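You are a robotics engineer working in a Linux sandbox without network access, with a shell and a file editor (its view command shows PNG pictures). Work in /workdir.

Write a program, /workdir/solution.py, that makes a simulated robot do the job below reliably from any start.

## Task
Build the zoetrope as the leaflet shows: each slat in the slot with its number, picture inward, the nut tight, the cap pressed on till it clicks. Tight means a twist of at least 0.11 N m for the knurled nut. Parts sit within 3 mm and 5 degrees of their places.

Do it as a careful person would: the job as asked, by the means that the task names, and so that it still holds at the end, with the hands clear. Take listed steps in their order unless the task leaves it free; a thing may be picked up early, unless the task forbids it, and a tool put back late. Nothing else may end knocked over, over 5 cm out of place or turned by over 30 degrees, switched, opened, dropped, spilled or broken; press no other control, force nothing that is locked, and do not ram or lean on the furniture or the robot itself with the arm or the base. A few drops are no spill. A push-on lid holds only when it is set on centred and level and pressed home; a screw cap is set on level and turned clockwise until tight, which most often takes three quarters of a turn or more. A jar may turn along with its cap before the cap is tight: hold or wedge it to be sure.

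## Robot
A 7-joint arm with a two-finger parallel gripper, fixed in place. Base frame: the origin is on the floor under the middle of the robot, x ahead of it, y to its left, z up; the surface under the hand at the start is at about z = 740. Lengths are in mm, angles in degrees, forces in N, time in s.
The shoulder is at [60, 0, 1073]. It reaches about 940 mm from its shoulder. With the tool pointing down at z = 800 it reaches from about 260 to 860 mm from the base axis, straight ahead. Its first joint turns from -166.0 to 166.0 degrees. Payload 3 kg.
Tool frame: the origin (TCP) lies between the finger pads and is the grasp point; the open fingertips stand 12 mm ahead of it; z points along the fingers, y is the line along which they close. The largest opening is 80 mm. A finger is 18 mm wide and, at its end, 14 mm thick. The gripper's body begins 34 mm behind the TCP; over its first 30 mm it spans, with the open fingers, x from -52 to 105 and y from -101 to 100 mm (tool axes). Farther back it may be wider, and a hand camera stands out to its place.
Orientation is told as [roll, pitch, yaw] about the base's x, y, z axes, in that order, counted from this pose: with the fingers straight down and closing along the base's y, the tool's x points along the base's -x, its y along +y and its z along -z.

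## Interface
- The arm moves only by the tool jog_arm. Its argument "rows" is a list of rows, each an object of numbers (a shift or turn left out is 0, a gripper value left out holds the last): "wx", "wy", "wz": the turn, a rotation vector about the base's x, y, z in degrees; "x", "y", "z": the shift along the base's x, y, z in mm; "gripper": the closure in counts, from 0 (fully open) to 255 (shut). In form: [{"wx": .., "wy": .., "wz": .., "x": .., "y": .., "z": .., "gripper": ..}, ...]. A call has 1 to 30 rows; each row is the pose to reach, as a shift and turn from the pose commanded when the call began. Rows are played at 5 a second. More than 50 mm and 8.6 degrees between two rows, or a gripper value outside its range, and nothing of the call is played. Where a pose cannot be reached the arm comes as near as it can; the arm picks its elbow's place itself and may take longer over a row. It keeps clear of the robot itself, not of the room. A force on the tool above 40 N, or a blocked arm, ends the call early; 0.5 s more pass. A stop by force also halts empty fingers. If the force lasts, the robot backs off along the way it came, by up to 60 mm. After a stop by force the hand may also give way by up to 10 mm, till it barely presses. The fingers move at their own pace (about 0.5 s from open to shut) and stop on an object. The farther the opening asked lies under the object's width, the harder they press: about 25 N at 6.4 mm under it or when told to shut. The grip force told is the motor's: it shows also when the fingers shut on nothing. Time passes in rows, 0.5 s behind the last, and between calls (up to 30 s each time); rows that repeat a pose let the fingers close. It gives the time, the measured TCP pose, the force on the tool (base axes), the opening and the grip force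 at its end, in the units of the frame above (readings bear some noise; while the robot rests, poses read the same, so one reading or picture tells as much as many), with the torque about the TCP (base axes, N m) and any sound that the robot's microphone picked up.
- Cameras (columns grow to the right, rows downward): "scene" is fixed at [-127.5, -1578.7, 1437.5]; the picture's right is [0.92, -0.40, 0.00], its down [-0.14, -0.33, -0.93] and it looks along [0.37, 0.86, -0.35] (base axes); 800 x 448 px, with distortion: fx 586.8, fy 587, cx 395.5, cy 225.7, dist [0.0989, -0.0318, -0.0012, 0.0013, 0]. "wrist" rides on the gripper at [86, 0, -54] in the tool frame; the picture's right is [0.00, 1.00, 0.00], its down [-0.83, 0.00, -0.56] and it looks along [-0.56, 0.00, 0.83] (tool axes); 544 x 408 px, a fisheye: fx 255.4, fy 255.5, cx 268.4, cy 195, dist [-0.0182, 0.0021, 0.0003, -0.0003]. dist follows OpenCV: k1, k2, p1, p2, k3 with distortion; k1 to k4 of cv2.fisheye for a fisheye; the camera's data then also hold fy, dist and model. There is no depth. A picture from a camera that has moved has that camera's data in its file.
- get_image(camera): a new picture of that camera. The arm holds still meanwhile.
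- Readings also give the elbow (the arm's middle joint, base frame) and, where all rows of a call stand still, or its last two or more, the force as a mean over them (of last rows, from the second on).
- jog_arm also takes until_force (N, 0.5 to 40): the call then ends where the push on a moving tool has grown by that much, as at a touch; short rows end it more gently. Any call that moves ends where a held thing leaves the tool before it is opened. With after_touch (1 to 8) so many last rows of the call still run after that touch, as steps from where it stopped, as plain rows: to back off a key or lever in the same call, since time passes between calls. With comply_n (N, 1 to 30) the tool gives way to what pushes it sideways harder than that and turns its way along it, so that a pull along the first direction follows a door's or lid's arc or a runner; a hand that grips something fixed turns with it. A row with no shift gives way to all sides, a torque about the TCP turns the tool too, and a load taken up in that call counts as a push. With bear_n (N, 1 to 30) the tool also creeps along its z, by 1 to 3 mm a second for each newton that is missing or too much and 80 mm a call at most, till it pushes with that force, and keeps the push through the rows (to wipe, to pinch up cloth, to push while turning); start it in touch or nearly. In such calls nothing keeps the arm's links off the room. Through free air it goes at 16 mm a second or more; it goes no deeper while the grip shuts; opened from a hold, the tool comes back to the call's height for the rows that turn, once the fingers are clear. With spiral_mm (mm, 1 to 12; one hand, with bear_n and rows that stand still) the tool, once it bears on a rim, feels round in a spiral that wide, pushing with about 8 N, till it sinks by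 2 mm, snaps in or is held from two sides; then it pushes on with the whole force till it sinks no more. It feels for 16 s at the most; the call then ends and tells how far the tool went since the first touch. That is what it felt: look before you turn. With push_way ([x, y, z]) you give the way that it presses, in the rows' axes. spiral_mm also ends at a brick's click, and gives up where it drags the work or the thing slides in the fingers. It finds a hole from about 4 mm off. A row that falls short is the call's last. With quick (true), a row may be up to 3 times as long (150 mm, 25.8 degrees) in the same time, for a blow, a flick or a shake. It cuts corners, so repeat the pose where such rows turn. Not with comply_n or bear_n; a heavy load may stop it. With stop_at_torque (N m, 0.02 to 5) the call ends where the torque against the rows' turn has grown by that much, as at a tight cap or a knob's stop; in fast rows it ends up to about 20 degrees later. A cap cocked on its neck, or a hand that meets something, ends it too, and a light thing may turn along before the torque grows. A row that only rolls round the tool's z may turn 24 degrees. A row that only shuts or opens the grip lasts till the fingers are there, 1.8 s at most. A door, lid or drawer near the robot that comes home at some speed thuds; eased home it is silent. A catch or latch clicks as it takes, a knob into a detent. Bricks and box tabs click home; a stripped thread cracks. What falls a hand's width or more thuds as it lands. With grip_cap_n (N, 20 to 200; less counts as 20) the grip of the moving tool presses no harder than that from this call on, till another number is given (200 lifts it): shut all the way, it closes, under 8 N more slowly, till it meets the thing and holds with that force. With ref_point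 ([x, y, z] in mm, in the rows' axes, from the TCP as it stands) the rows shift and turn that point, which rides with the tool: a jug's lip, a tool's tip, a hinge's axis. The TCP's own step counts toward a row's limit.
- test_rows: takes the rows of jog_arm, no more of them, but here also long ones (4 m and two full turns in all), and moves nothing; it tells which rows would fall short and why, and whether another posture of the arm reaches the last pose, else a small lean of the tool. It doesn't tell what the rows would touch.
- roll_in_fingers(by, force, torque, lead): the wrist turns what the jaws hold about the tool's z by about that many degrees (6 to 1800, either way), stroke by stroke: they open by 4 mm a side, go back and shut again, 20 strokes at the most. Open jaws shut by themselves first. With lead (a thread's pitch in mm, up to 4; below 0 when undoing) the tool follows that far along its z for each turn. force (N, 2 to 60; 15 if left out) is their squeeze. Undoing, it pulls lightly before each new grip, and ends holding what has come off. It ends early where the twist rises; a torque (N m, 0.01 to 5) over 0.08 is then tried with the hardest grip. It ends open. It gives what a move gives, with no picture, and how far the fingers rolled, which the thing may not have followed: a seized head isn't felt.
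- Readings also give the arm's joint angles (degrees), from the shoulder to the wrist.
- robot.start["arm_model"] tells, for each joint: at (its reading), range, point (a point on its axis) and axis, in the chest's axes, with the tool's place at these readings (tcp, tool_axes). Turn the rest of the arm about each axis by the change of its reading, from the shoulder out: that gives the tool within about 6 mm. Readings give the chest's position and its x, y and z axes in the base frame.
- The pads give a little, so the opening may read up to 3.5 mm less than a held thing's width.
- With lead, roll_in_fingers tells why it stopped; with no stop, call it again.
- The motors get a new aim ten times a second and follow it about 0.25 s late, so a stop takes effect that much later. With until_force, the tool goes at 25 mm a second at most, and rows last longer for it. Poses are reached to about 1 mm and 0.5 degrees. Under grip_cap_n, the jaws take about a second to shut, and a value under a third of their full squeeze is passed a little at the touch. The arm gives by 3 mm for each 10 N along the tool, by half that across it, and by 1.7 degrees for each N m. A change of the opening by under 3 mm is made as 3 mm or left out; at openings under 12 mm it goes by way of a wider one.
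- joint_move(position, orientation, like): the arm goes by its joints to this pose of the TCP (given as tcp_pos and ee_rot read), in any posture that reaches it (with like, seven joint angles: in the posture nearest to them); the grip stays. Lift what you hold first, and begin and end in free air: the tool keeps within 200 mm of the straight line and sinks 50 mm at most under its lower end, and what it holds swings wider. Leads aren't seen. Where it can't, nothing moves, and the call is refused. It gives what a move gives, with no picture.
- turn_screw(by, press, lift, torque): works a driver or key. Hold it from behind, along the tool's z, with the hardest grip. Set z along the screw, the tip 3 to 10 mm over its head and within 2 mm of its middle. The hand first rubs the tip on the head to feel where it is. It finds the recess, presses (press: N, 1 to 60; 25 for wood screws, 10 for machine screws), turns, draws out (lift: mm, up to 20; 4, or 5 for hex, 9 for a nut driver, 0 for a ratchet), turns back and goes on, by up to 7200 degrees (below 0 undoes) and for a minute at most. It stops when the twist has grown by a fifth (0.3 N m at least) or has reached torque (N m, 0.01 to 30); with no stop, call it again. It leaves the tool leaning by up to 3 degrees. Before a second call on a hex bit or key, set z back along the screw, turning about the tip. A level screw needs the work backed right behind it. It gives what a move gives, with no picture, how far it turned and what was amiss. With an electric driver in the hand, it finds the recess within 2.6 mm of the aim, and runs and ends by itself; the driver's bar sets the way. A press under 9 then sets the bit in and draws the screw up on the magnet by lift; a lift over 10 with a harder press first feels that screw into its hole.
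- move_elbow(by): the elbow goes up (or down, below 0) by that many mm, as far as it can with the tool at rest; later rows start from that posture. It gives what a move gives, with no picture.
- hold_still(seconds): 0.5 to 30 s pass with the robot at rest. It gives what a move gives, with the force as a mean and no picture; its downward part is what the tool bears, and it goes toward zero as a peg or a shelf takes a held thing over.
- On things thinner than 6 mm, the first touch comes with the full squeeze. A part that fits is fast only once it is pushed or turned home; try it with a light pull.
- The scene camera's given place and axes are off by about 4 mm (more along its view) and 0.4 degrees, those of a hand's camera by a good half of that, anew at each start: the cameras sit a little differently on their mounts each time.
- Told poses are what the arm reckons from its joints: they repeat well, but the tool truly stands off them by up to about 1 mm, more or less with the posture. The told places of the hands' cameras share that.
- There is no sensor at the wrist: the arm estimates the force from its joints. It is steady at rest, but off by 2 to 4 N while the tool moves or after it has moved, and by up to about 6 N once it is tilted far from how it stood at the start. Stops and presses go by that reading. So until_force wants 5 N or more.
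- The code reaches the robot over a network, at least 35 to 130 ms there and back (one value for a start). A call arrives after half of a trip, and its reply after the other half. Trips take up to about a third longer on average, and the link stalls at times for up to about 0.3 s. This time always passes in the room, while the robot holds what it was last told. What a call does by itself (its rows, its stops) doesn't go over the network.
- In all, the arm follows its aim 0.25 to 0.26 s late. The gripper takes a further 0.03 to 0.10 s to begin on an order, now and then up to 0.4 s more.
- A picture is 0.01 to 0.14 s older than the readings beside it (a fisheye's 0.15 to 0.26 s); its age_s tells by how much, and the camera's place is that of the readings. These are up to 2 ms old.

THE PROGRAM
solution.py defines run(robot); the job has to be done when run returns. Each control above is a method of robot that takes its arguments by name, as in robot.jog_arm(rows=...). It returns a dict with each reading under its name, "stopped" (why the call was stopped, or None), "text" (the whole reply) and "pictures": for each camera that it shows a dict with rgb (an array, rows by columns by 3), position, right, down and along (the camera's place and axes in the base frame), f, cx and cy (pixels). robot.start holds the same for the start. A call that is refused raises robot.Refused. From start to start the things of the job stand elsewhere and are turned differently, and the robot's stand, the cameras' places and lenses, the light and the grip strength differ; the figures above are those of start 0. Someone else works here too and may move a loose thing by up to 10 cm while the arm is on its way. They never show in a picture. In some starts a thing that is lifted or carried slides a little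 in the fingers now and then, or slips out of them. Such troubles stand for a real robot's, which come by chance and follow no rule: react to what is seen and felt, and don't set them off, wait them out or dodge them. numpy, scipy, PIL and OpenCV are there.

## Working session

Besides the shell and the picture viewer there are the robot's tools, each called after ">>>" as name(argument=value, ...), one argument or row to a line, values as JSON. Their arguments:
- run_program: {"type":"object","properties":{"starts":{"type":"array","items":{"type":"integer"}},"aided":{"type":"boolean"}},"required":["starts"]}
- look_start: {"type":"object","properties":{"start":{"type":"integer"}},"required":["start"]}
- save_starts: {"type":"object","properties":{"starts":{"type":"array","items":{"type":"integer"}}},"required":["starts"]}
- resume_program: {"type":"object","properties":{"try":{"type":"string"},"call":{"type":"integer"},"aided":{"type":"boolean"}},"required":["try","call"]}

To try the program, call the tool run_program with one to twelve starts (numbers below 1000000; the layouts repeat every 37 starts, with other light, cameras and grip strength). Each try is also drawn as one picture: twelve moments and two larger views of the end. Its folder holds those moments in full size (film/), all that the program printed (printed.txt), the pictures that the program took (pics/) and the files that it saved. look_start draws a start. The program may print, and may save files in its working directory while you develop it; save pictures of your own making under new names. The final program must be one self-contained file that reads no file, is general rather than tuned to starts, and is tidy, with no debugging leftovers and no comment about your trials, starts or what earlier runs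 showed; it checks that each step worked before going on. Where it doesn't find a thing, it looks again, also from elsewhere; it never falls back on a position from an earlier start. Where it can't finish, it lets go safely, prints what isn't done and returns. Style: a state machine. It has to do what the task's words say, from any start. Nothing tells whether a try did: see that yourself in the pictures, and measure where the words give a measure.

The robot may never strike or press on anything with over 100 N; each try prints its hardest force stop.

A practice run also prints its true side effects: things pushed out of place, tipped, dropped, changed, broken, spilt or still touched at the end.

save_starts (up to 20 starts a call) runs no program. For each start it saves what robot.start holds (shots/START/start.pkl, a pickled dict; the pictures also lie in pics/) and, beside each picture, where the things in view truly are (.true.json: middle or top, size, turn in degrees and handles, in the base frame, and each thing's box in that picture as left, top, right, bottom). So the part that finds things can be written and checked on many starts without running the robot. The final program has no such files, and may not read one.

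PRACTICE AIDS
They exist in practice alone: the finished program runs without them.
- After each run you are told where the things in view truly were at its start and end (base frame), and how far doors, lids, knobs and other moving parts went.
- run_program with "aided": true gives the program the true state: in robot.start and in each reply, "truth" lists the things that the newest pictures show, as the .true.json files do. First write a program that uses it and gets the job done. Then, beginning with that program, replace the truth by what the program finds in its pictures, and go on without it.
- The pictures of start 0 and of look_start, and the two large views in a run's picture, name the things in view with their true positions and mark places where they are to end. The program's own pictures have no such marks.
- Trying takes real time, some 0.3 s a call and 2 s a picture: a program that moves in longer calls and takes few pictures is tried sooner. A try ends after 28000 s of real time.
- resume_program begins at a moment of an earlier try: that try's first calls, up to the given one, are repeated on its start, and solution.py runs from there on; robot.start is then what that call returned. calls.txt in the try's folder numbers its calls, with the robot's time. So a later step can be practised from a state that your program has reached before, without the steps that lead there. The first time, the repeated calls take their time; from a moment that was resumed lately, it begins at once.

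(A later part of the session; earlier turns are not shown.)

>>> run_program(
  starts=[14,15,16,17,18,19,20,21,22,23,25],
  aided=true,
)

```text
start 14: the program ran to its end; ended at 58 s after 40 calls; force stops 0; side effects: none; picture: runs/008_start14/film.png
truly, at the start (base frame, mm): iron foot middle [409.0, 448.0, 809.0], turned 141.0 degrees; wooden column middle [-10.0, 625.0, 758.0], turned 48.0 degrees; thrust bearing middle [353.0, 313.0, 745.0], turned -11.0 degrees; slotted drum disk middle [149.0, 519.0, 757.0], turned -48.0 degrees; nylon collar middle [561.0, 452.0, 744.0], turned -156.0 degrees; picture slat middle [617.0, 302.0, 794.0], turned -44.0 degrees; picture slat middle [198.0, 746.0, 794.0], turned -34.0 degrees; picture slat middle [692.0, 230.0, 794.0], turned -44.0 degrees; picture slat middle [284.0, 688.0, 794.0], turned -34.0 degrees; picture slat middle [370.0, 629.0, 794.0], turned -34.0 degrees; picture slat middle [155.0, 776.0, 794.0], turned -34.0 degrees; picture slat middle [654.0, 266.0, 794.0], turned -44.0 degrees; picture slat middle [327.0, 658.0, 794.0], turned -34.0 degrees; picture slat middle [729.0, 194.0, 794.0], turned -44.0 degrees; picture slat middle [241.0, 717.0, 794.0], turned -34.0 degrees; picture slat middle [579.0, 337.0, 794.0], turned -44.0 degrees
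truly, at the end (base frame, mm): iron foot middle [409.0, 448.0, 809.0], turned 141.0 degrees; wooden column middle [-10.0, 625.0, 758.0], turned 48.0 degrees; thrust bearing middle [353.0, 313.0, 745.0], turned -11.0 degrees; slotted drum disk middle [149.0, 519.0, 757.0], turned -48.0 degrees; nylon collar middle [561.0, 452.0, 744.0], turned -156.0 degrees; picture slat middle [617.0, 302.0, 794.0], turned -44.0 degrees; picture slat middle [198.0, 746.0, 794.0], turned -34.0 degrees; picture slat middle [284.0, 688.0, 794.0], turned -34.0 degrees; picture slat middle [370.0, 629.0, 794.0], turned -34.0 degrees; picture slat middle [155.0, 776.0, 794.0], turned -34.0 degrees; picture slat middle [654.0, 266.0, 794.0], turned -44.0 degrees; picture slat middle [327.0, 658.0, 794.0], turned -34.0 degrees; picture slat middle [241.0, 717.0, 794.0], turned -34.0 degrees; picture slat middle [579.0, 337.0, 794.0], turned -44.0 degrees; rim hoop middle [477.0, 186.0, 747.0], turned 65.0 degrees; slat holder middle [263.0, 702.0, 749.0], turned -34.0 degrees
[91.2, 11.6, -10.8, 132.0, 3.3, 36.8, 87.5]
[60.4, 12.2, 19.6, 131.8, -6.5, 36.9, -175.4]

start 15: the program ran to its end; ended at 64 s after 42 calls; force stops 0; side effects: none; picture: runs/008_start15/film.png
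truly, at the start (base frame, mm): iron foot middle [524.0, -27.0, 809.0], turned 171.0 degrees; wooden column middle [458.0, 508.0, 758.0], turned 15.0 degrees; thrust bearing middle [462.0, 357.0, 745.0], turned 52.0 degrees; slotted drum disk middle [379.0, 183.0, 757.0], turned 79.0 degrees; nylon collar middle [642.0, -170.0, 744.0], turned 136.0 degrees; picture slat middle [570.0, -227.0, 794.0], turned -91.0 degrees; picture slat middle [556.0, 322.0, 794.0], turned -86.0 degrees; picture slat middle [569.0, -331.0, 794.0], turned -91.0 degrees; picture slat middle [563.0, 218.0, 794.0], turned -86.0 degrees; picture slat middle [571.0, 115.0, 794.0], turned -86.0 degrees; picture slat middle [567.0, -435.0, 794.0], turned -91.0 degrees; picture slat middle [552.0, 374.0, 794.0], turned -86.0 degrees; picture slat middle [569.0, -279.0, 794.0], turned -91.0 degrees; picture slat middle [567.0, 166.0, 794.0], turned -86.0 degrees; picture slat middle [568.0, -383.0, 794.0], turned -91.0 degrees; picture slat middle [559.0, 270.0, 794.0], turned -86.0 degrees
truly, at the end (base frame, mm): iron foot middle [524.0, -27.0, 809.0], turned 171.0 degrees; wooden column middle [458.0, 508.0, 758.0], turned 15.0 degrees; thrust bearing middle [462.0, 357.0, 745.0], turned 52.0 degrees; slotted drum disk middle [379.0, 183.0, 757.0], turned 79.0 degrees; nylon collar middle [642.0, -170.0, 744.0], turned 136.0 degrees; picture slat middle [570.0, -227.0, 794.0], turned -91.0 degrees; picture slat middle [556.0, 322.0, 794.0], turned -86.0 degrees; picture slat middle [569.0, -331.0, 794.0], turned -91.0 degrees; picture slat middle [563.0, 218.0, 794.0], turned -86.0 degrees; picture slat middle [571.0, 115.0, 794.0], turned -86.0 degrees; picture slat middle [567.0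, -435.0, 794.0], turned -91.0 degrees; picture slat middle [552.0, 374.0, 794.0], turned -86.0 degrees; picture slat middle [569.0, -279.0, 794.0], turned -91.0 degrees; picture slat middle [567.0, 166.0, 794.0], turned -86.0 degrees; picture slat middle [568.0, -383.0, 794.0], turned -91.0 degrees; picture slat middle [559.0, 270.0, 794.0], turned -86.0 degrees
[33.7, -11.6, -4.3, 161.7, -2.0, 30.1, 91.6]
[72.8, -16.1, -47.5, 161.0, -23.1, 32.0, -163.6]

start 16: the program ran to its end; ended at 66 s after 42 calls; force stops 0; side effects: none; picture: runs/008_start16/film.png
truly, at the start (base frame, mm): iron foot middle [375.0, -71.0, 809.0], turned -120.0 degrees; wooden column middle [601.0, 341.0, 758.0], turned -117.0 degrees; thrust bearing middle [425.0, 327.0, 745.0], turned 10.0 degrees; slotted drum disk middle [374.0, 167.0, 757.0], turned 176.0 degrees; nylon collar middle [772.0, -437.0, 744.0], turned 106.0 degrees; picture slat middle [563.0, -315.0, 794.0], turned -91.0 degrees; picture slat middle [596.0, 211.0, 794.0], turned -90.0 degrees; picture slat middle [561.0, -419.0, 794.0], turned -91.0 degrees; picture slat middle [596.0, 107.0, 794.0], turned -90.0 degrees; picture slat middle [596.0, 3.0, 794.0], turned -90.0 degrees; picture slat middle [559.0, -523.0, 794.0], turned -91.0 degrees; picture slat middle [596.0, 263.0, 794.0], turned -90.0 degrees; picture slat middle [562.0, -367.0, 794.0], turned -91.0 degrees; picture slat middle [596.0, 55.0, 794.0], turned -90.0 degrees; picture slat middle [560.0, -471.0, 794.0], turned -91.0 degrees; picture slat middle [596.0, 159.0, 794.0], turned -90.0 degrees
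truly, at the end (base frame, mm): iron foot middle [375.0, -71.0, 809.0], turned -120.0 degrees; wooden column middle [601.0, 341.0, 758.0], turned -117.0 degrees; thrust bearing middle [425.0, 327.0, 745.0], turned 10.0 degrees; slotted drum disk middle [374.0, 167.0, 757.0], turned 176.0 degrees; picture slat middle [563.0, -315.0, 794.0], turned -91.0 degrees; picture slat middle [596.0, 211.0, 794.0], turned -90.0 degrees; picture slat middle [561.0, -419.0, 794.0], turned -91.0 degrees; picture slat middle [596.0, 107.0, 794.0], turned -90.0 degrees; picture slat middle [596.0, 3.0, 794.0], turned -90.0 degrees; picture slat middle [559.0, -523.0, 794.0], turned -91.0 degrees; picture slat middle [596.0, 263.0, 794.0], turned -90.0 degrees; picture slat middle [562.0, -367.0, 794.0], turned -91.0 degrees; picture slat middle [596.0, 55.0, 794.0], turned -90.0 degrees; picture slat middle [560.0, -471.0, 794.0], turned -91.0 degrees; picture slat middle [596.0, 159.0, 794.0], turned -90.0 degrees; picture slat middle [564.0, -263.0, 794.0], turned -91.0 degrees
[4.0, -14.9, 27.0, 163.5, 13.0, 30.7, 80.8]
[42.4, -13.8, -16.2, 163.5, -7.5, 30.6, -174.5]

start 17: the program ran to its end; ended at 66 s after 42 calls; force stops 0; side effects: none; picture: runs/008_start17/film.png
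truly, at the start (base frame, mm): iron foot middle [477.0, -155.0, 809.0], turned -97.0 degrees; wooden column middle [592.0, 331.0, 758.0], turned -25.0 degrees; thrust bearing middle [290.0, 334.0, 745.0], turned -180.0 degrees; slotted drum disk middle [384.0, 96.0, 757.0], turned -89.0 degrees; nylon collar middle [447.0, -604.0, 744.0], turned 31.0 degrees; picture slat middle [563.0, -342.0, 794.0], turned -89.0 degrees; picture slat middle [552.0, 188.0, 794.0], turned -80.0 degrees; picture slat middle [565.0, -446.0, 794.0], turned -89.0 degrees; picture slat middle [569.0, 86.0, 794.0], turned -80.0 degrees; picture slat middle [587.0, -17.0, 794.0], turned -80.0 degrees; picture slat middle [566.0, -550.0, 794.0], turned -89.0 degrees; picture slat middle [543.0, 239.0, 794.0], turned -80.0 degrees; picture slat middle [564.0, -394.0, 794.0], turned -89.0 degrees; picture slat middle [578.0, 34.0, 794.0], turned -80.0 degrees; picture slat middle [565.0, -498.0, 794.0], turned -89.0 degrees; picture slat middle [561.0, 137.0, 794.0], turned -80.0 degrees
truly, at the end (base frame, mm): iron foot middle [477.0, -155.0, 809.0], turned -97.0 degrees; wooden column middle [592.0, 331.0, 758.0], turned -25.0 degrees; thrust bearing middle [290.0, 334.0, 745.0], turned -180.0 degrees; slotted drum disk middle [384.0, 96.0, 757.0], turned -89.0 degrees; picture slat middle [563.0, -342.0, 794.0], turned -89.0 degrees; picture slat middle [552.0, 188.0, 794.0], turned -80.0 degrees; picture slat middle [569.0, 86.0, 794.0], turned -80.0 degrees; picture slat middle [587.0, -17.0, 794.0], turned -80.0 degrees; picture slat middle [543.0, 239.0, 794.0], turned -80.0 degrees; picture slat middle [564.0, -394.0, 794.0], turned -89.0 degrees; picture slat middle [578.0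, 34.0, 794.0], turned -80.0 degrees; picture slat middle [561.0, 137.0, 794.0], turned -80.0 degrees; picture slat middle [562.0, -290.0, 794.0], turned -89.0 degrees; rim hoop middle [415.0, -376.0, 747.0], turned -179.0 degrees; slat holder middle [565.0, 111.0, 749.0], turned -80.0 degrees
[23.6, -17.0, -8.4, 167.1, -4.4, 29.8, 92.7]
[67.5, -28.4, -60.2, 164.7, -42.4, 38.1, -150.2]

start 18: the program ran to its end; ended at 56 s after 40 calls; force stops 0; side effects: none; picture: runs/008_start18/film.png
truly, at the start (base frame, mm): iron foot middle [406.0, 477.0, 809.0], turned -58.0 degrees; wooden column middle [-37.0, 676.0, 758.0], turned 179.0 degrees; thrust bearing middle [271.0, 767.0, 745.0], turned -1.0 degrees; slotted drum disk middle [109.0, 568.0, 757.0], turned 54.0 degrees; nylon collar middle [656.0, -6.0, 744.0], turned -130.0 degrees; picture slat middle [614.0, 346.0, 794.0], turned -37.0 degrees; picture slat middle [173.0, 750.0, 794.0], turned -48.0 degrees; picture slat middle [697.0, 283.0, 794.0], turned -37.0 degrees; picture slat middle [242.0, 673.0, 794.0], turned -48.0 degrees; picture slat middle [312.0, 595.0, 794.0], turned -48.0 degrees; picture slat middle [780.0, 221.0, 794.0], turned -37.0 degrees; picture slat middle [138.0, 789.0, 794.0], turned -48.0 degrees; picture slat middle [656.0, 315.0, 794.0], turned -37.0 degrees; picture slat middle [277.0, 634.0, 794.0], turned -48.0 degrees; picture slat middle [739.0, 252.0, 794.0], turned -37.0 degrees; picture slat middle [208.0, 712.0, 794.0], turned -48.0 degrees
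truly, at the end (base frame, mm): iron foot middle [406.0, 477.0, 809.0], turned -58.0 degrees; wooden column middle [-37.0, 676.0, 758.0], turned 179.0 degrees; thrust bearing middle [271.0, 767.0, 745.0], turned -1.0 degrees; slotted drum disk middle [109.0, 568.0, 757.0], turned 54.0 degrees; picture slat middle [614.0, 346.0, 794.0], turned -37.0 degrees; picture slat middle [173.0, 750.0, 794.0], turned -48.0 degrees; picture slat middle [697.0, 283.0, 794.0], turned -37.0 degrees; picture slat middle [242.0, 673.0, 794.0], turned -48.0 degrees; picture slat middle [312.0, 595.0, 794.0], turned -48.0 degrees; picture slat middle [780.0, 221.0, 794.0], turned -37.0 degrees; picture slat middle [138.0, 789.0, 794.0], turned -48.0 degrees; picture slat middle [656.0, 315.0, 794.0], turned -37.0 degrees; picture slat middle [277.0, 634.0, 794.0], turned -48.0 degrees; picture slat middle [739.0, 252.0, 794.0], turned -37.0 degrees; picture slat middle [208.0, 712.0, 794.0], turned -48.0 degrees; picture slat middle [573.0, 378.0, 794.0], turned -37.0 degrees
[88.6, 17.4, -3.6, 123.0, 2.2, 39.5, 88.8]
[50.3, 21.4, 35.3, 122.3, -19.0, 41.5, -166.7]

start 19: the program ran to its end; ended at 57 s after 40 calls; force stops 0; side effects: none; picture: runs/008_start19/film.png
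truly, at the start (base frame, mm): iron foot middle [392.0, 350.0, 809.0], turned -91.0 degrees; wooden column middle [106.0, 775.0, 758.0], turned -149.0 degrees; thrust bearing middle [18.0, 645.0, 745.0], turned 140.0 degrees; slotted drum disk middle [205.0, 564.0, 757.0], turned 78.0 degrees; picture slat middle [600.0, 380.0, 794.0], turned -50.0 degrees; picture slat middle [236.0, 805.0, 794.0], turned -39.0 degrees; picture slat middle [668.0, 301.0, 794.0], turned -50.0 degrees; picture slat middle [317.0, 739.0, 794.0], turned -39.0 degrees; picture slat middle [397.0, 673.0, 794.0], turned -39.0 degrees; picture slat middle [735.0, 222.0, 794.0], turned -50.0 degrees; picture slat middle [196.0, 838.0, 794.0], turned -39.0 degrees; picture slat middle [634.0, 341.0, 794.0], turned -50.0 degrees; picture slat middle [357.0, 706.0, 794.0], turned -39.0 degrees; picture slat middle [701.0, 261.0, 794.0], turned -50.0 degrees; picture slat middle [276.0, 772.0, 794.0], turned -39.0 degrees; picture slat middle [567.0, 420.0, 794.0], turned -50.0 degrees
truly, at the end (base frame, mm): iron foot middle [392.0, 350.0, 809.0], turned -91.0 degrees; wooden column middle [106.0, 775.0, 758.0], turned -149.0 degrees; thrust bearing middle [18.0, 645.0, 745.0], turned 140.0 degrees; slotted drum disk middle [205.0, 564.0, 757.0], turned 78.0 degrees; picture slat middle [600.0, 380.0, 794.0], turned -50.0 degrees; picture slat middle [236.0, 805.0, 794.0], turned -39.0 degrees; picture slat middle [668.0, 301.0, 794.0], turned -50.0 degrees; picture slat middle [317.0, 739.0, 794.0], turned -39.0 degrees; picture slat middle [397.0, 673.0, 794.0], turned -39.0 degrees; picture slat middle [735.0, 222.0, 794.0], turned -50.0 degrees; picture slat middle [196.0, 838.0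, 794.0], turned -39.0 degrees; picture slat middle [634.0, 341.0, 794.0], turned -50.0 degrees; picture slat middle [357.0, 706.0, 794.0], turned -39.0 degrees; picture slat middle [701.0, 261.0, 794.0], turned -50.0 degrees; picture slat middle [276.0, 772.0, 794.0], turned -39.0 degrees; picture slat middle [567.0, 420.0, 794.0], turned -50.0 degrees
[100.8, 21.0, -25.6, 120.3, 13.8, 41.2, 80.5]
[61.1, 19.9, 14.7, 119.9, -7.6, 41.3, -174.8]

start 20: the program ran to its end; ended at 60 s after 40 calls; force stops 0; side effects: none; picture: runs/008_start20/film.png
truly, at the start (base frame, mm): iron foot middle [414.0, 378.0, 809.0], turned 141.0 degrees; wooden column middle [105.0, 702.0, 758.0], turned 101.0 degrees; thrust bearing middle [283.0, 426.0, 745.0], turned 90.0 degrees; slotted drum disk middle [202.0, 568.0, 757.0], turned -41.0 degrees; nylon collar middle [656.0, 135.0, 744.0], turned 153.0 degrees; picture slat middle [628.0, 405.0, 794.0], turned -54.0 degrees; picture slat middle [326.0, 711.0, 794.0], turned -53.0 degrees; picture slat middle [689.0, 320.0, 794.0], turned -54.0 degrees; picture slat middle [389.0, 628.0, 794.0], turned -53.0 degrees; picture slat middle [452.0, 545.0, 794.0], turned -53.0 degrees; picture slat middle [750.0, 236.0, 794.0], turned -54.0 degrees; picture slat middle [294.0, 752.0, 794.0], turned -53.0 degrees; picture slat middle [658.0, 363.0, 794.0], turned -54.0 degrees; picture slat middle [420.0, 587.0, 794.0], turned -53.0 degrees; picture slat middle [719.0, 278.0, 794.0], turned -54.0 degrees; picture slat middle [357.0, 669.0, 794.0], turned -53.0 degrees
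truly, at the end (base frame, mm): iron foot middle [414.0, 378.0, 809.0], turned 141.0 degrees; wooden column middle [105.0, 702.0, 758.0], turned 101.0 degrees; thrust bearing middle [283.0, 426.0, 745.0], turned 90.0 degrees; slotted drum disk middle [202.0, 568.0, 757.0], turned -41.0 degrees; picture slat middle [628.0, 405.0, 794.0], turned -54.0 degrees; picture slat middle [326.0, 711.0, 794.0], turned -53.0 degrees; picture slat middle [689.0, 320.0, 794.0], turned -54.0 degrees; picture slat middle [389.0, 628.0, 794.0], turned -53.0 degrees; picture slat middle [452.0, 545.0, 794.0], turned -53.0 degrees; picture slat middle [750.0, 236.0, 794.0], turned -54.0 degrees; picture slat middle [294.0, 752.0, 794.0], turned -53.0 degrees; picture slat middle [420.0, 587.0, 794.0], turned -53.0 degrees; picture slat middle [719.0, 278.0, 794.0], turned -54.0 degrees; picture slat middle [357.0, 669.0, 794.0], turned -53.0 degrees; picture slat middle [597.0, 447.0, 794.0], turned -54.0 degrees; rim hoop middle [541.0, 223.0, 747.0], turned -45.0 degrees
[74.4, 19.7, 1.6, 119.4, -1.0, 41.1, 90.9]
[32.9, 27.2, 44.6, 118.4, -27.0, 44.9, -161.9]

start 21: the program ran to its end; ended at 70 s after 43 calls; force stops 0; side effects: none; picture: runs/008_start21/film.png
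truly, at the start (base frame, mm): iron foot middle [268.0, -390.0, 809.0], turned -129.0 degrees; wooden column middle [497.0, 29.0, 758.0], turned 10.0 degrees; thrust bearing middle [538.0, -61.0, 745.0], turned -61.0 degrees; slotted drum disk middle [429.0, -206.0, 757.0], turned 43.0 degrees; nylon collar middle [287.0, -541.0, 744.0], turned 130.0 degrees; picture slat middle [134.0, -627.0, 794.0], turned -136.0 degrees; picture slat middle [643.0, -220.0, 794.0], turned -135.0 degrees; picture slat middle [59.0, -700.0, 794.0], turned -136.0 degrees; picture slat middle [569.0, -293.0, 794.0], turned -135.0 degrees; picture slat middle [495.0, -366.0, 794.0], turned -135.0 degrees; picture slat middle [-15.0, -772.0, 794.0], turned -136.0 degrees; picture slat middle [680.0, -183.0, 794.0], turned -135.0 degrees; picture slat middle [97.0, -663.0, 794.0], turned -136.0 degrees; picture slat middle [532.0, -330.0, 794.0], turned -135.0 degrees; picture slat middle [22.0, -736.0, 794.0], turned -136.0 degrees; picture slat middle [606.0, -257.0, 794.0], turned -135.0 degrees
truly, at the end (base frame, mm): iron foot middle [268.0, -390.0, 809.0], turned -129.0 degrees; wooden column middle [497.0, 29.0, 758.0], turned 10.0 degrees; thrust bearing middle [538.0, -61.0, 745.0], turned -61.0 degrees; slotted drum disk middle [429.0, -206.0, 757.0], turned 43.0 degrees; nylon collar middle [287.0, -541.0, 744.0], turned 130.0 degrees; picture slat middle [134.0, -627.0, 794.0], turned -136.0 degrees; picture slat middle [643.0, -220.0, 794.0], turned -135.0 degrees; picture slat middle [59.0, -700.0, 794.0], turned -136.0 degrees; picture slat middle [569.0, -293.0, 794.0], turned -135.0 degrees; picture slat middle [495.0, -366.0, 794.0], turned -135.0 degrees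; picture slat middle [-15.0, -772.0, 794.0], turned -136.0 degrees; picture slat middle [680.0, -183.0, 794.0], turned -135.0 degrees; picture slat middle [97.0, -663.0, 794.0], turned -136.0 degrees; picture slat middle [532.0, -330.0, 794.0], turned -135.0 degrees; picture slat middle [22.0, -736.0, 794.0], turned -136.0 degrees; picture slat middle [606.0, -257.0, 794.0], turned -135.0 degrees
[-24.4, -3.2, -4.8, 152.1, -0.7, 30.8, 90.4]
[-12.6, -3.1, -16.9, 151.7, -1.5, 31.4, -179.0]

start 22: the program ran to its end; ended at 56 s after 40 calls; force stops 0; side effects: none; picture: runs/008_start22/film.png
truly, at the start (base frame, mm): iron foot middle [364.0, 430.0, 809.0], turned -61.0 degrees; wooden column middle [-20.0, 698.0, 758.0], turned 13.0 degrees; slotted drum disk middle [142.0, 537.0, 757.0], turned -40.0 degrees; nylon collar middle [611.0, 51.0, 744.0], turned -138.0 degrees; picture slat middle [571.0, 371.0, 794.0], turned -50.0 degrees; picture slat middle [210.0, 758.0, 794.0], turned -47.0 degrees; picture slat middle [638.0, 292.0, 794.0], turned -50.0 degrees; picture slat middle [280.0, 682.0, 794.0], turned -47.0 degrees; picture slat middle [351.0, 605.0, 794.0], turned -47.0 degrees; picture slat middle [706.0, 212.0, 794.0], turned -50.0 degrees; picture slat middle [174.0, 797.0, 794.0], turned -47.0 degrees; picture slat middle [605.0, 331.0, 794.0], turned -50.0 degrees; picture slat middle [316.0, 644.0, 794.0], turned -47.0 degrees; picture slat middle [672.0, 252.0, 794.0], turned -50.0 degrees; picture slat middle [245.0, 720.0, 794.0], turned -47.0 degrees; picture slat middle [538.0, 411.0, 794.0], turned -50.0 degrees
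truly, at the end (base frame, mm): iron foot middle [364.0, 430.0, 809.0], turned -61.0 degrees; wooden column middle [-20.0, 698.0, 758.0], turned 13.0 degrees; thrust bearing middle [43.0, 809.0, 745.0], turned 101.0 degrees; slotted drum disk middle [142.0, 537.0, 757.0], turned -40.0 degrees; picture slat middle [571.0, 371.0, 794.0], turned -50.0 degrees; picture slat middle [210.0, 758.0, 794.0], turned -47.0 degrees; picture slat middle [638.0, 292.0, 794.0], turned -50.0 degrees; picture slat middle [280.0, 682.0, 794.0], turned -47.0 degrees; picture slat middle [351.0, 605.0, 794.0], turned -47.0 degrees; picture slat middle [174.0, 797.0, 794.0], turned -47.0 degrees; picture slat middle [605.0, 331.0, 794.0], turned -50.0 degrees; picture slat middle [316.0, 644.0, 794.0], turned -47.0 degrees; picture slat middle [245.0, 720.0, 794.0], turned -47.0 degrees; picture slat middle [538.0, 411.0, 794.0], turned -50.0 degrees; rim hoop middle [459.0, 215.0, 747.0], turned -37.0 degrees; slat holder middle [263.0, 701.0, 749.0], turned -47.0 degrees
[73.5, 13.8, 7.8, 128.7, -2.7, 37.8, 91.9]
[34.0, 20.2, 47.1, 128.0, -23.0, 39.9, -164.0]

start 23: the program ran to its end; ended at 63 s after 41 calls; force stops 0; side effects: none; picture: runs/008_start23/film.png
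truly, at the start (base frame, mm): iron foot middle [493.0, -27.0, 809.0], turned -172.0 degrees; wooden column middle [558.0, 406.0, 758.0], turned -156.0 degrees; thrust bearing middle [498.0, 507.0, 745.0], turned 20.0 degrees; slotted drum disk middle [436.0, 214.0, 757.0], turned -93.0 degrees; nylon collar middle [324.0, -272.0, 744.0], turned 73.0 degrees; picture slat middle [650.0, -225.0, 794.0], turned -89.0 degrees; picture slat middle [656.0, 365.0, 794.0], turned -88.0 degrees; picture slat middle [652.0, -329.0, 794.0], turned -89.0 degrees; picture slat middle [659.0, 261.0, 794.0], turned -88.0 degrees; picture slat middle [662.0, 157.0, 794.0], turned -88.0 degrees; picture slat middle [655.0, -433.0, 794.0], turned -89.0 degrees; picture slat middle [654.0, 417.0, 794.0], turned -88.0 degrees; picture slat middle [651.0, -277.0, 794.0], turned -89.0 degrees; picture slat middle [660.0, 209.0, 794.0], turned -88.0 degrees; picture slat middle [653.0, -381.0, 794.0], turned -89.0 degrees; picture slat middle [657.0, 313.0, 794.0], turned -88.0 degrees
truly, at the end (base frame, mm): iron foot middle [493.0, -27.0, 809.0], turned -172.0 degrees; wooden column middle [558.0, 406.0, 758.0], turned -156.0 degrees; thrust bearing middle [498.0, 507.0, 745.0], turned 20.0 degrees; slotted drum disk middle [436.0, 214.0, 757.0], turned -93.0 degrees; picture slat middle [650.0, -225.0, 794.0], turned -89.0 degrees; picture slat middle [656.0, 365.0, 794.0], turned -88.0 degrees; picture slat middle [652.0, -329.0, 794.0], turned -89.0 degrees; picture slat middle [659.0, 261.0, 794.0], turned -88.0 degrees; picture slat middle [662.0, 157.0, 794.0], turned -88.0 degrees; picture slat middle [655.0, -433.0, 794.0], turned -89.0 degrees; picture slat middle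 [654.0, 417.0, 794.0], turned -88.0 degrees; picture slat middle [651.0, -277.0, 794.0], turned -89.0 degrees; picture slat middle [660.0, 209.0, 794.0], turned -88.0 degrees; picture slat middle [653.0, -381.0, 794.0], turned -89.0 degrees; picture slat middle [657.0, 313.0, 794.0], turned -88.0 degrees; picture slat middle [649.0, -173.0, 794.0], turned -89.0 degrees
[20.6, -1.6, 9.0, 150.2, 1.2, 31.4, 88.9]
[24.4, -1.6, 5.2, 150.0, 0.2, 31.7, -180.2]

start 25: the program crashed; ended at 27 s after 23 calls; force stops 0; side effects: none; picture: runs/008_start25/film.png
truly, at the start (base frame, mm): iron foot middle [271.0, 264.0, 809.0], turned 26.0 degrees; wooden column middle [-59.0, 651.0, 758.0], turned -131.0 degrees; thrust bearing middle [80.0, 669.0, 745.0], turned 165.0 degrees; slotted drum disk middle [176.0, 498.0, 757.0], turned 133.0 degrees; nylon collar middle [552.0, 22.0, 744.0], turned -52.0 degrees; picture slat middle [509.0, 404.0, 794.0], turned -50.0 degrees; picture slat middle [200.0, 703.0, 794.0], turned -39.0 degrees; picture slat middle [576.0, 324.0, 794.0], turned -50.0 degrees; picture slat middle [281.0, 638.0, 794.0], turned -39.0 degrees; picture slat middle [362.0, 572.0, 794.0], turned -39.0 degrees; picture slat middle [643.0, 244.0, 794.0], turned -50.0 degrees; picture slat middle [160.0, 736.0, 794.0], turned -39.0 degrees; picture slat middle [543.0, 364.0, 794.0], turned -50.0 degrees; picture slat middle [321.0, 605.0, 794.0], turned -39.0 degrees; picture slat middle [610.0, 284.0, 794.0], turned -50.0 degrees; picture slat middle [241.0, 670.0, 794.0], turned -39.0 degrees
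truly, at the end (base frame, mm): iron foot middle [271.0, 264.0, 809.0], turned 26.0 degrees; wooden column middle [-59.0, 651.0, 758.0], turned -131.0 degrees; thrust bearing middle [80.0, 669.0, 745.0], turned 165.0 degrees; slotted drum disk middle [176.0, 498.0, 757.0], turned 133.0 degrees; nylon collar middle [552.0, 22.0, 744.0], turned -52.0 degrees; picture slat middle [509.0, 404.0, 794.0], turned -50.0 degrees; picture slat middle [200.0, 703.0, 794.0], turned -39.0 degrees; picture slat middle [576.0, 324.0, 794.0], turned -50.0 degrees; picture slat middle [281.0, 638.0, 794.0], turned -39.0 degrees; picture slat middle [362.0, 572.0, 794.0], turned -39.0 degrees; picture slat middle [643.0, 244.0, 794.0], turned -50.0 degrees; picture slat middle [160.0, 736.0, 794.0], turned -39.0 degrees; picture slat middle [543.0, 364.0, 794.0], turned -50.0 degrees; picture slat middle [321.0, 605.0, 794.0], turned -39.0 degrees; picture slat middle [610.0, 284.0, 794.0], turned -50.0 degrees; picture slat middle [241.0, 670.0, 794.0], turned -39.0 degrees
Traceback (most recent call last):
  File "solution.py", line 60, in run
    polar_go(a,660,az,1060,az,20); a.pic('s%d'%(i+5))
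    ~~~~~~~~^^^^^^^^^^^^^^^^^^^^^
  File "solution.py", line 52, in polar_go
    a.jog(rows)
    ~~~~~^^^^^^
  File "solution.py", line 13, in jog
    s.last=s.r.jog_arm(rows=rows,**k); return s.last
           ~~~~~~~~~~~^^^^^^^^^^^^^^^
Refused: row 1 steps farther than a row can; nothing moved
```

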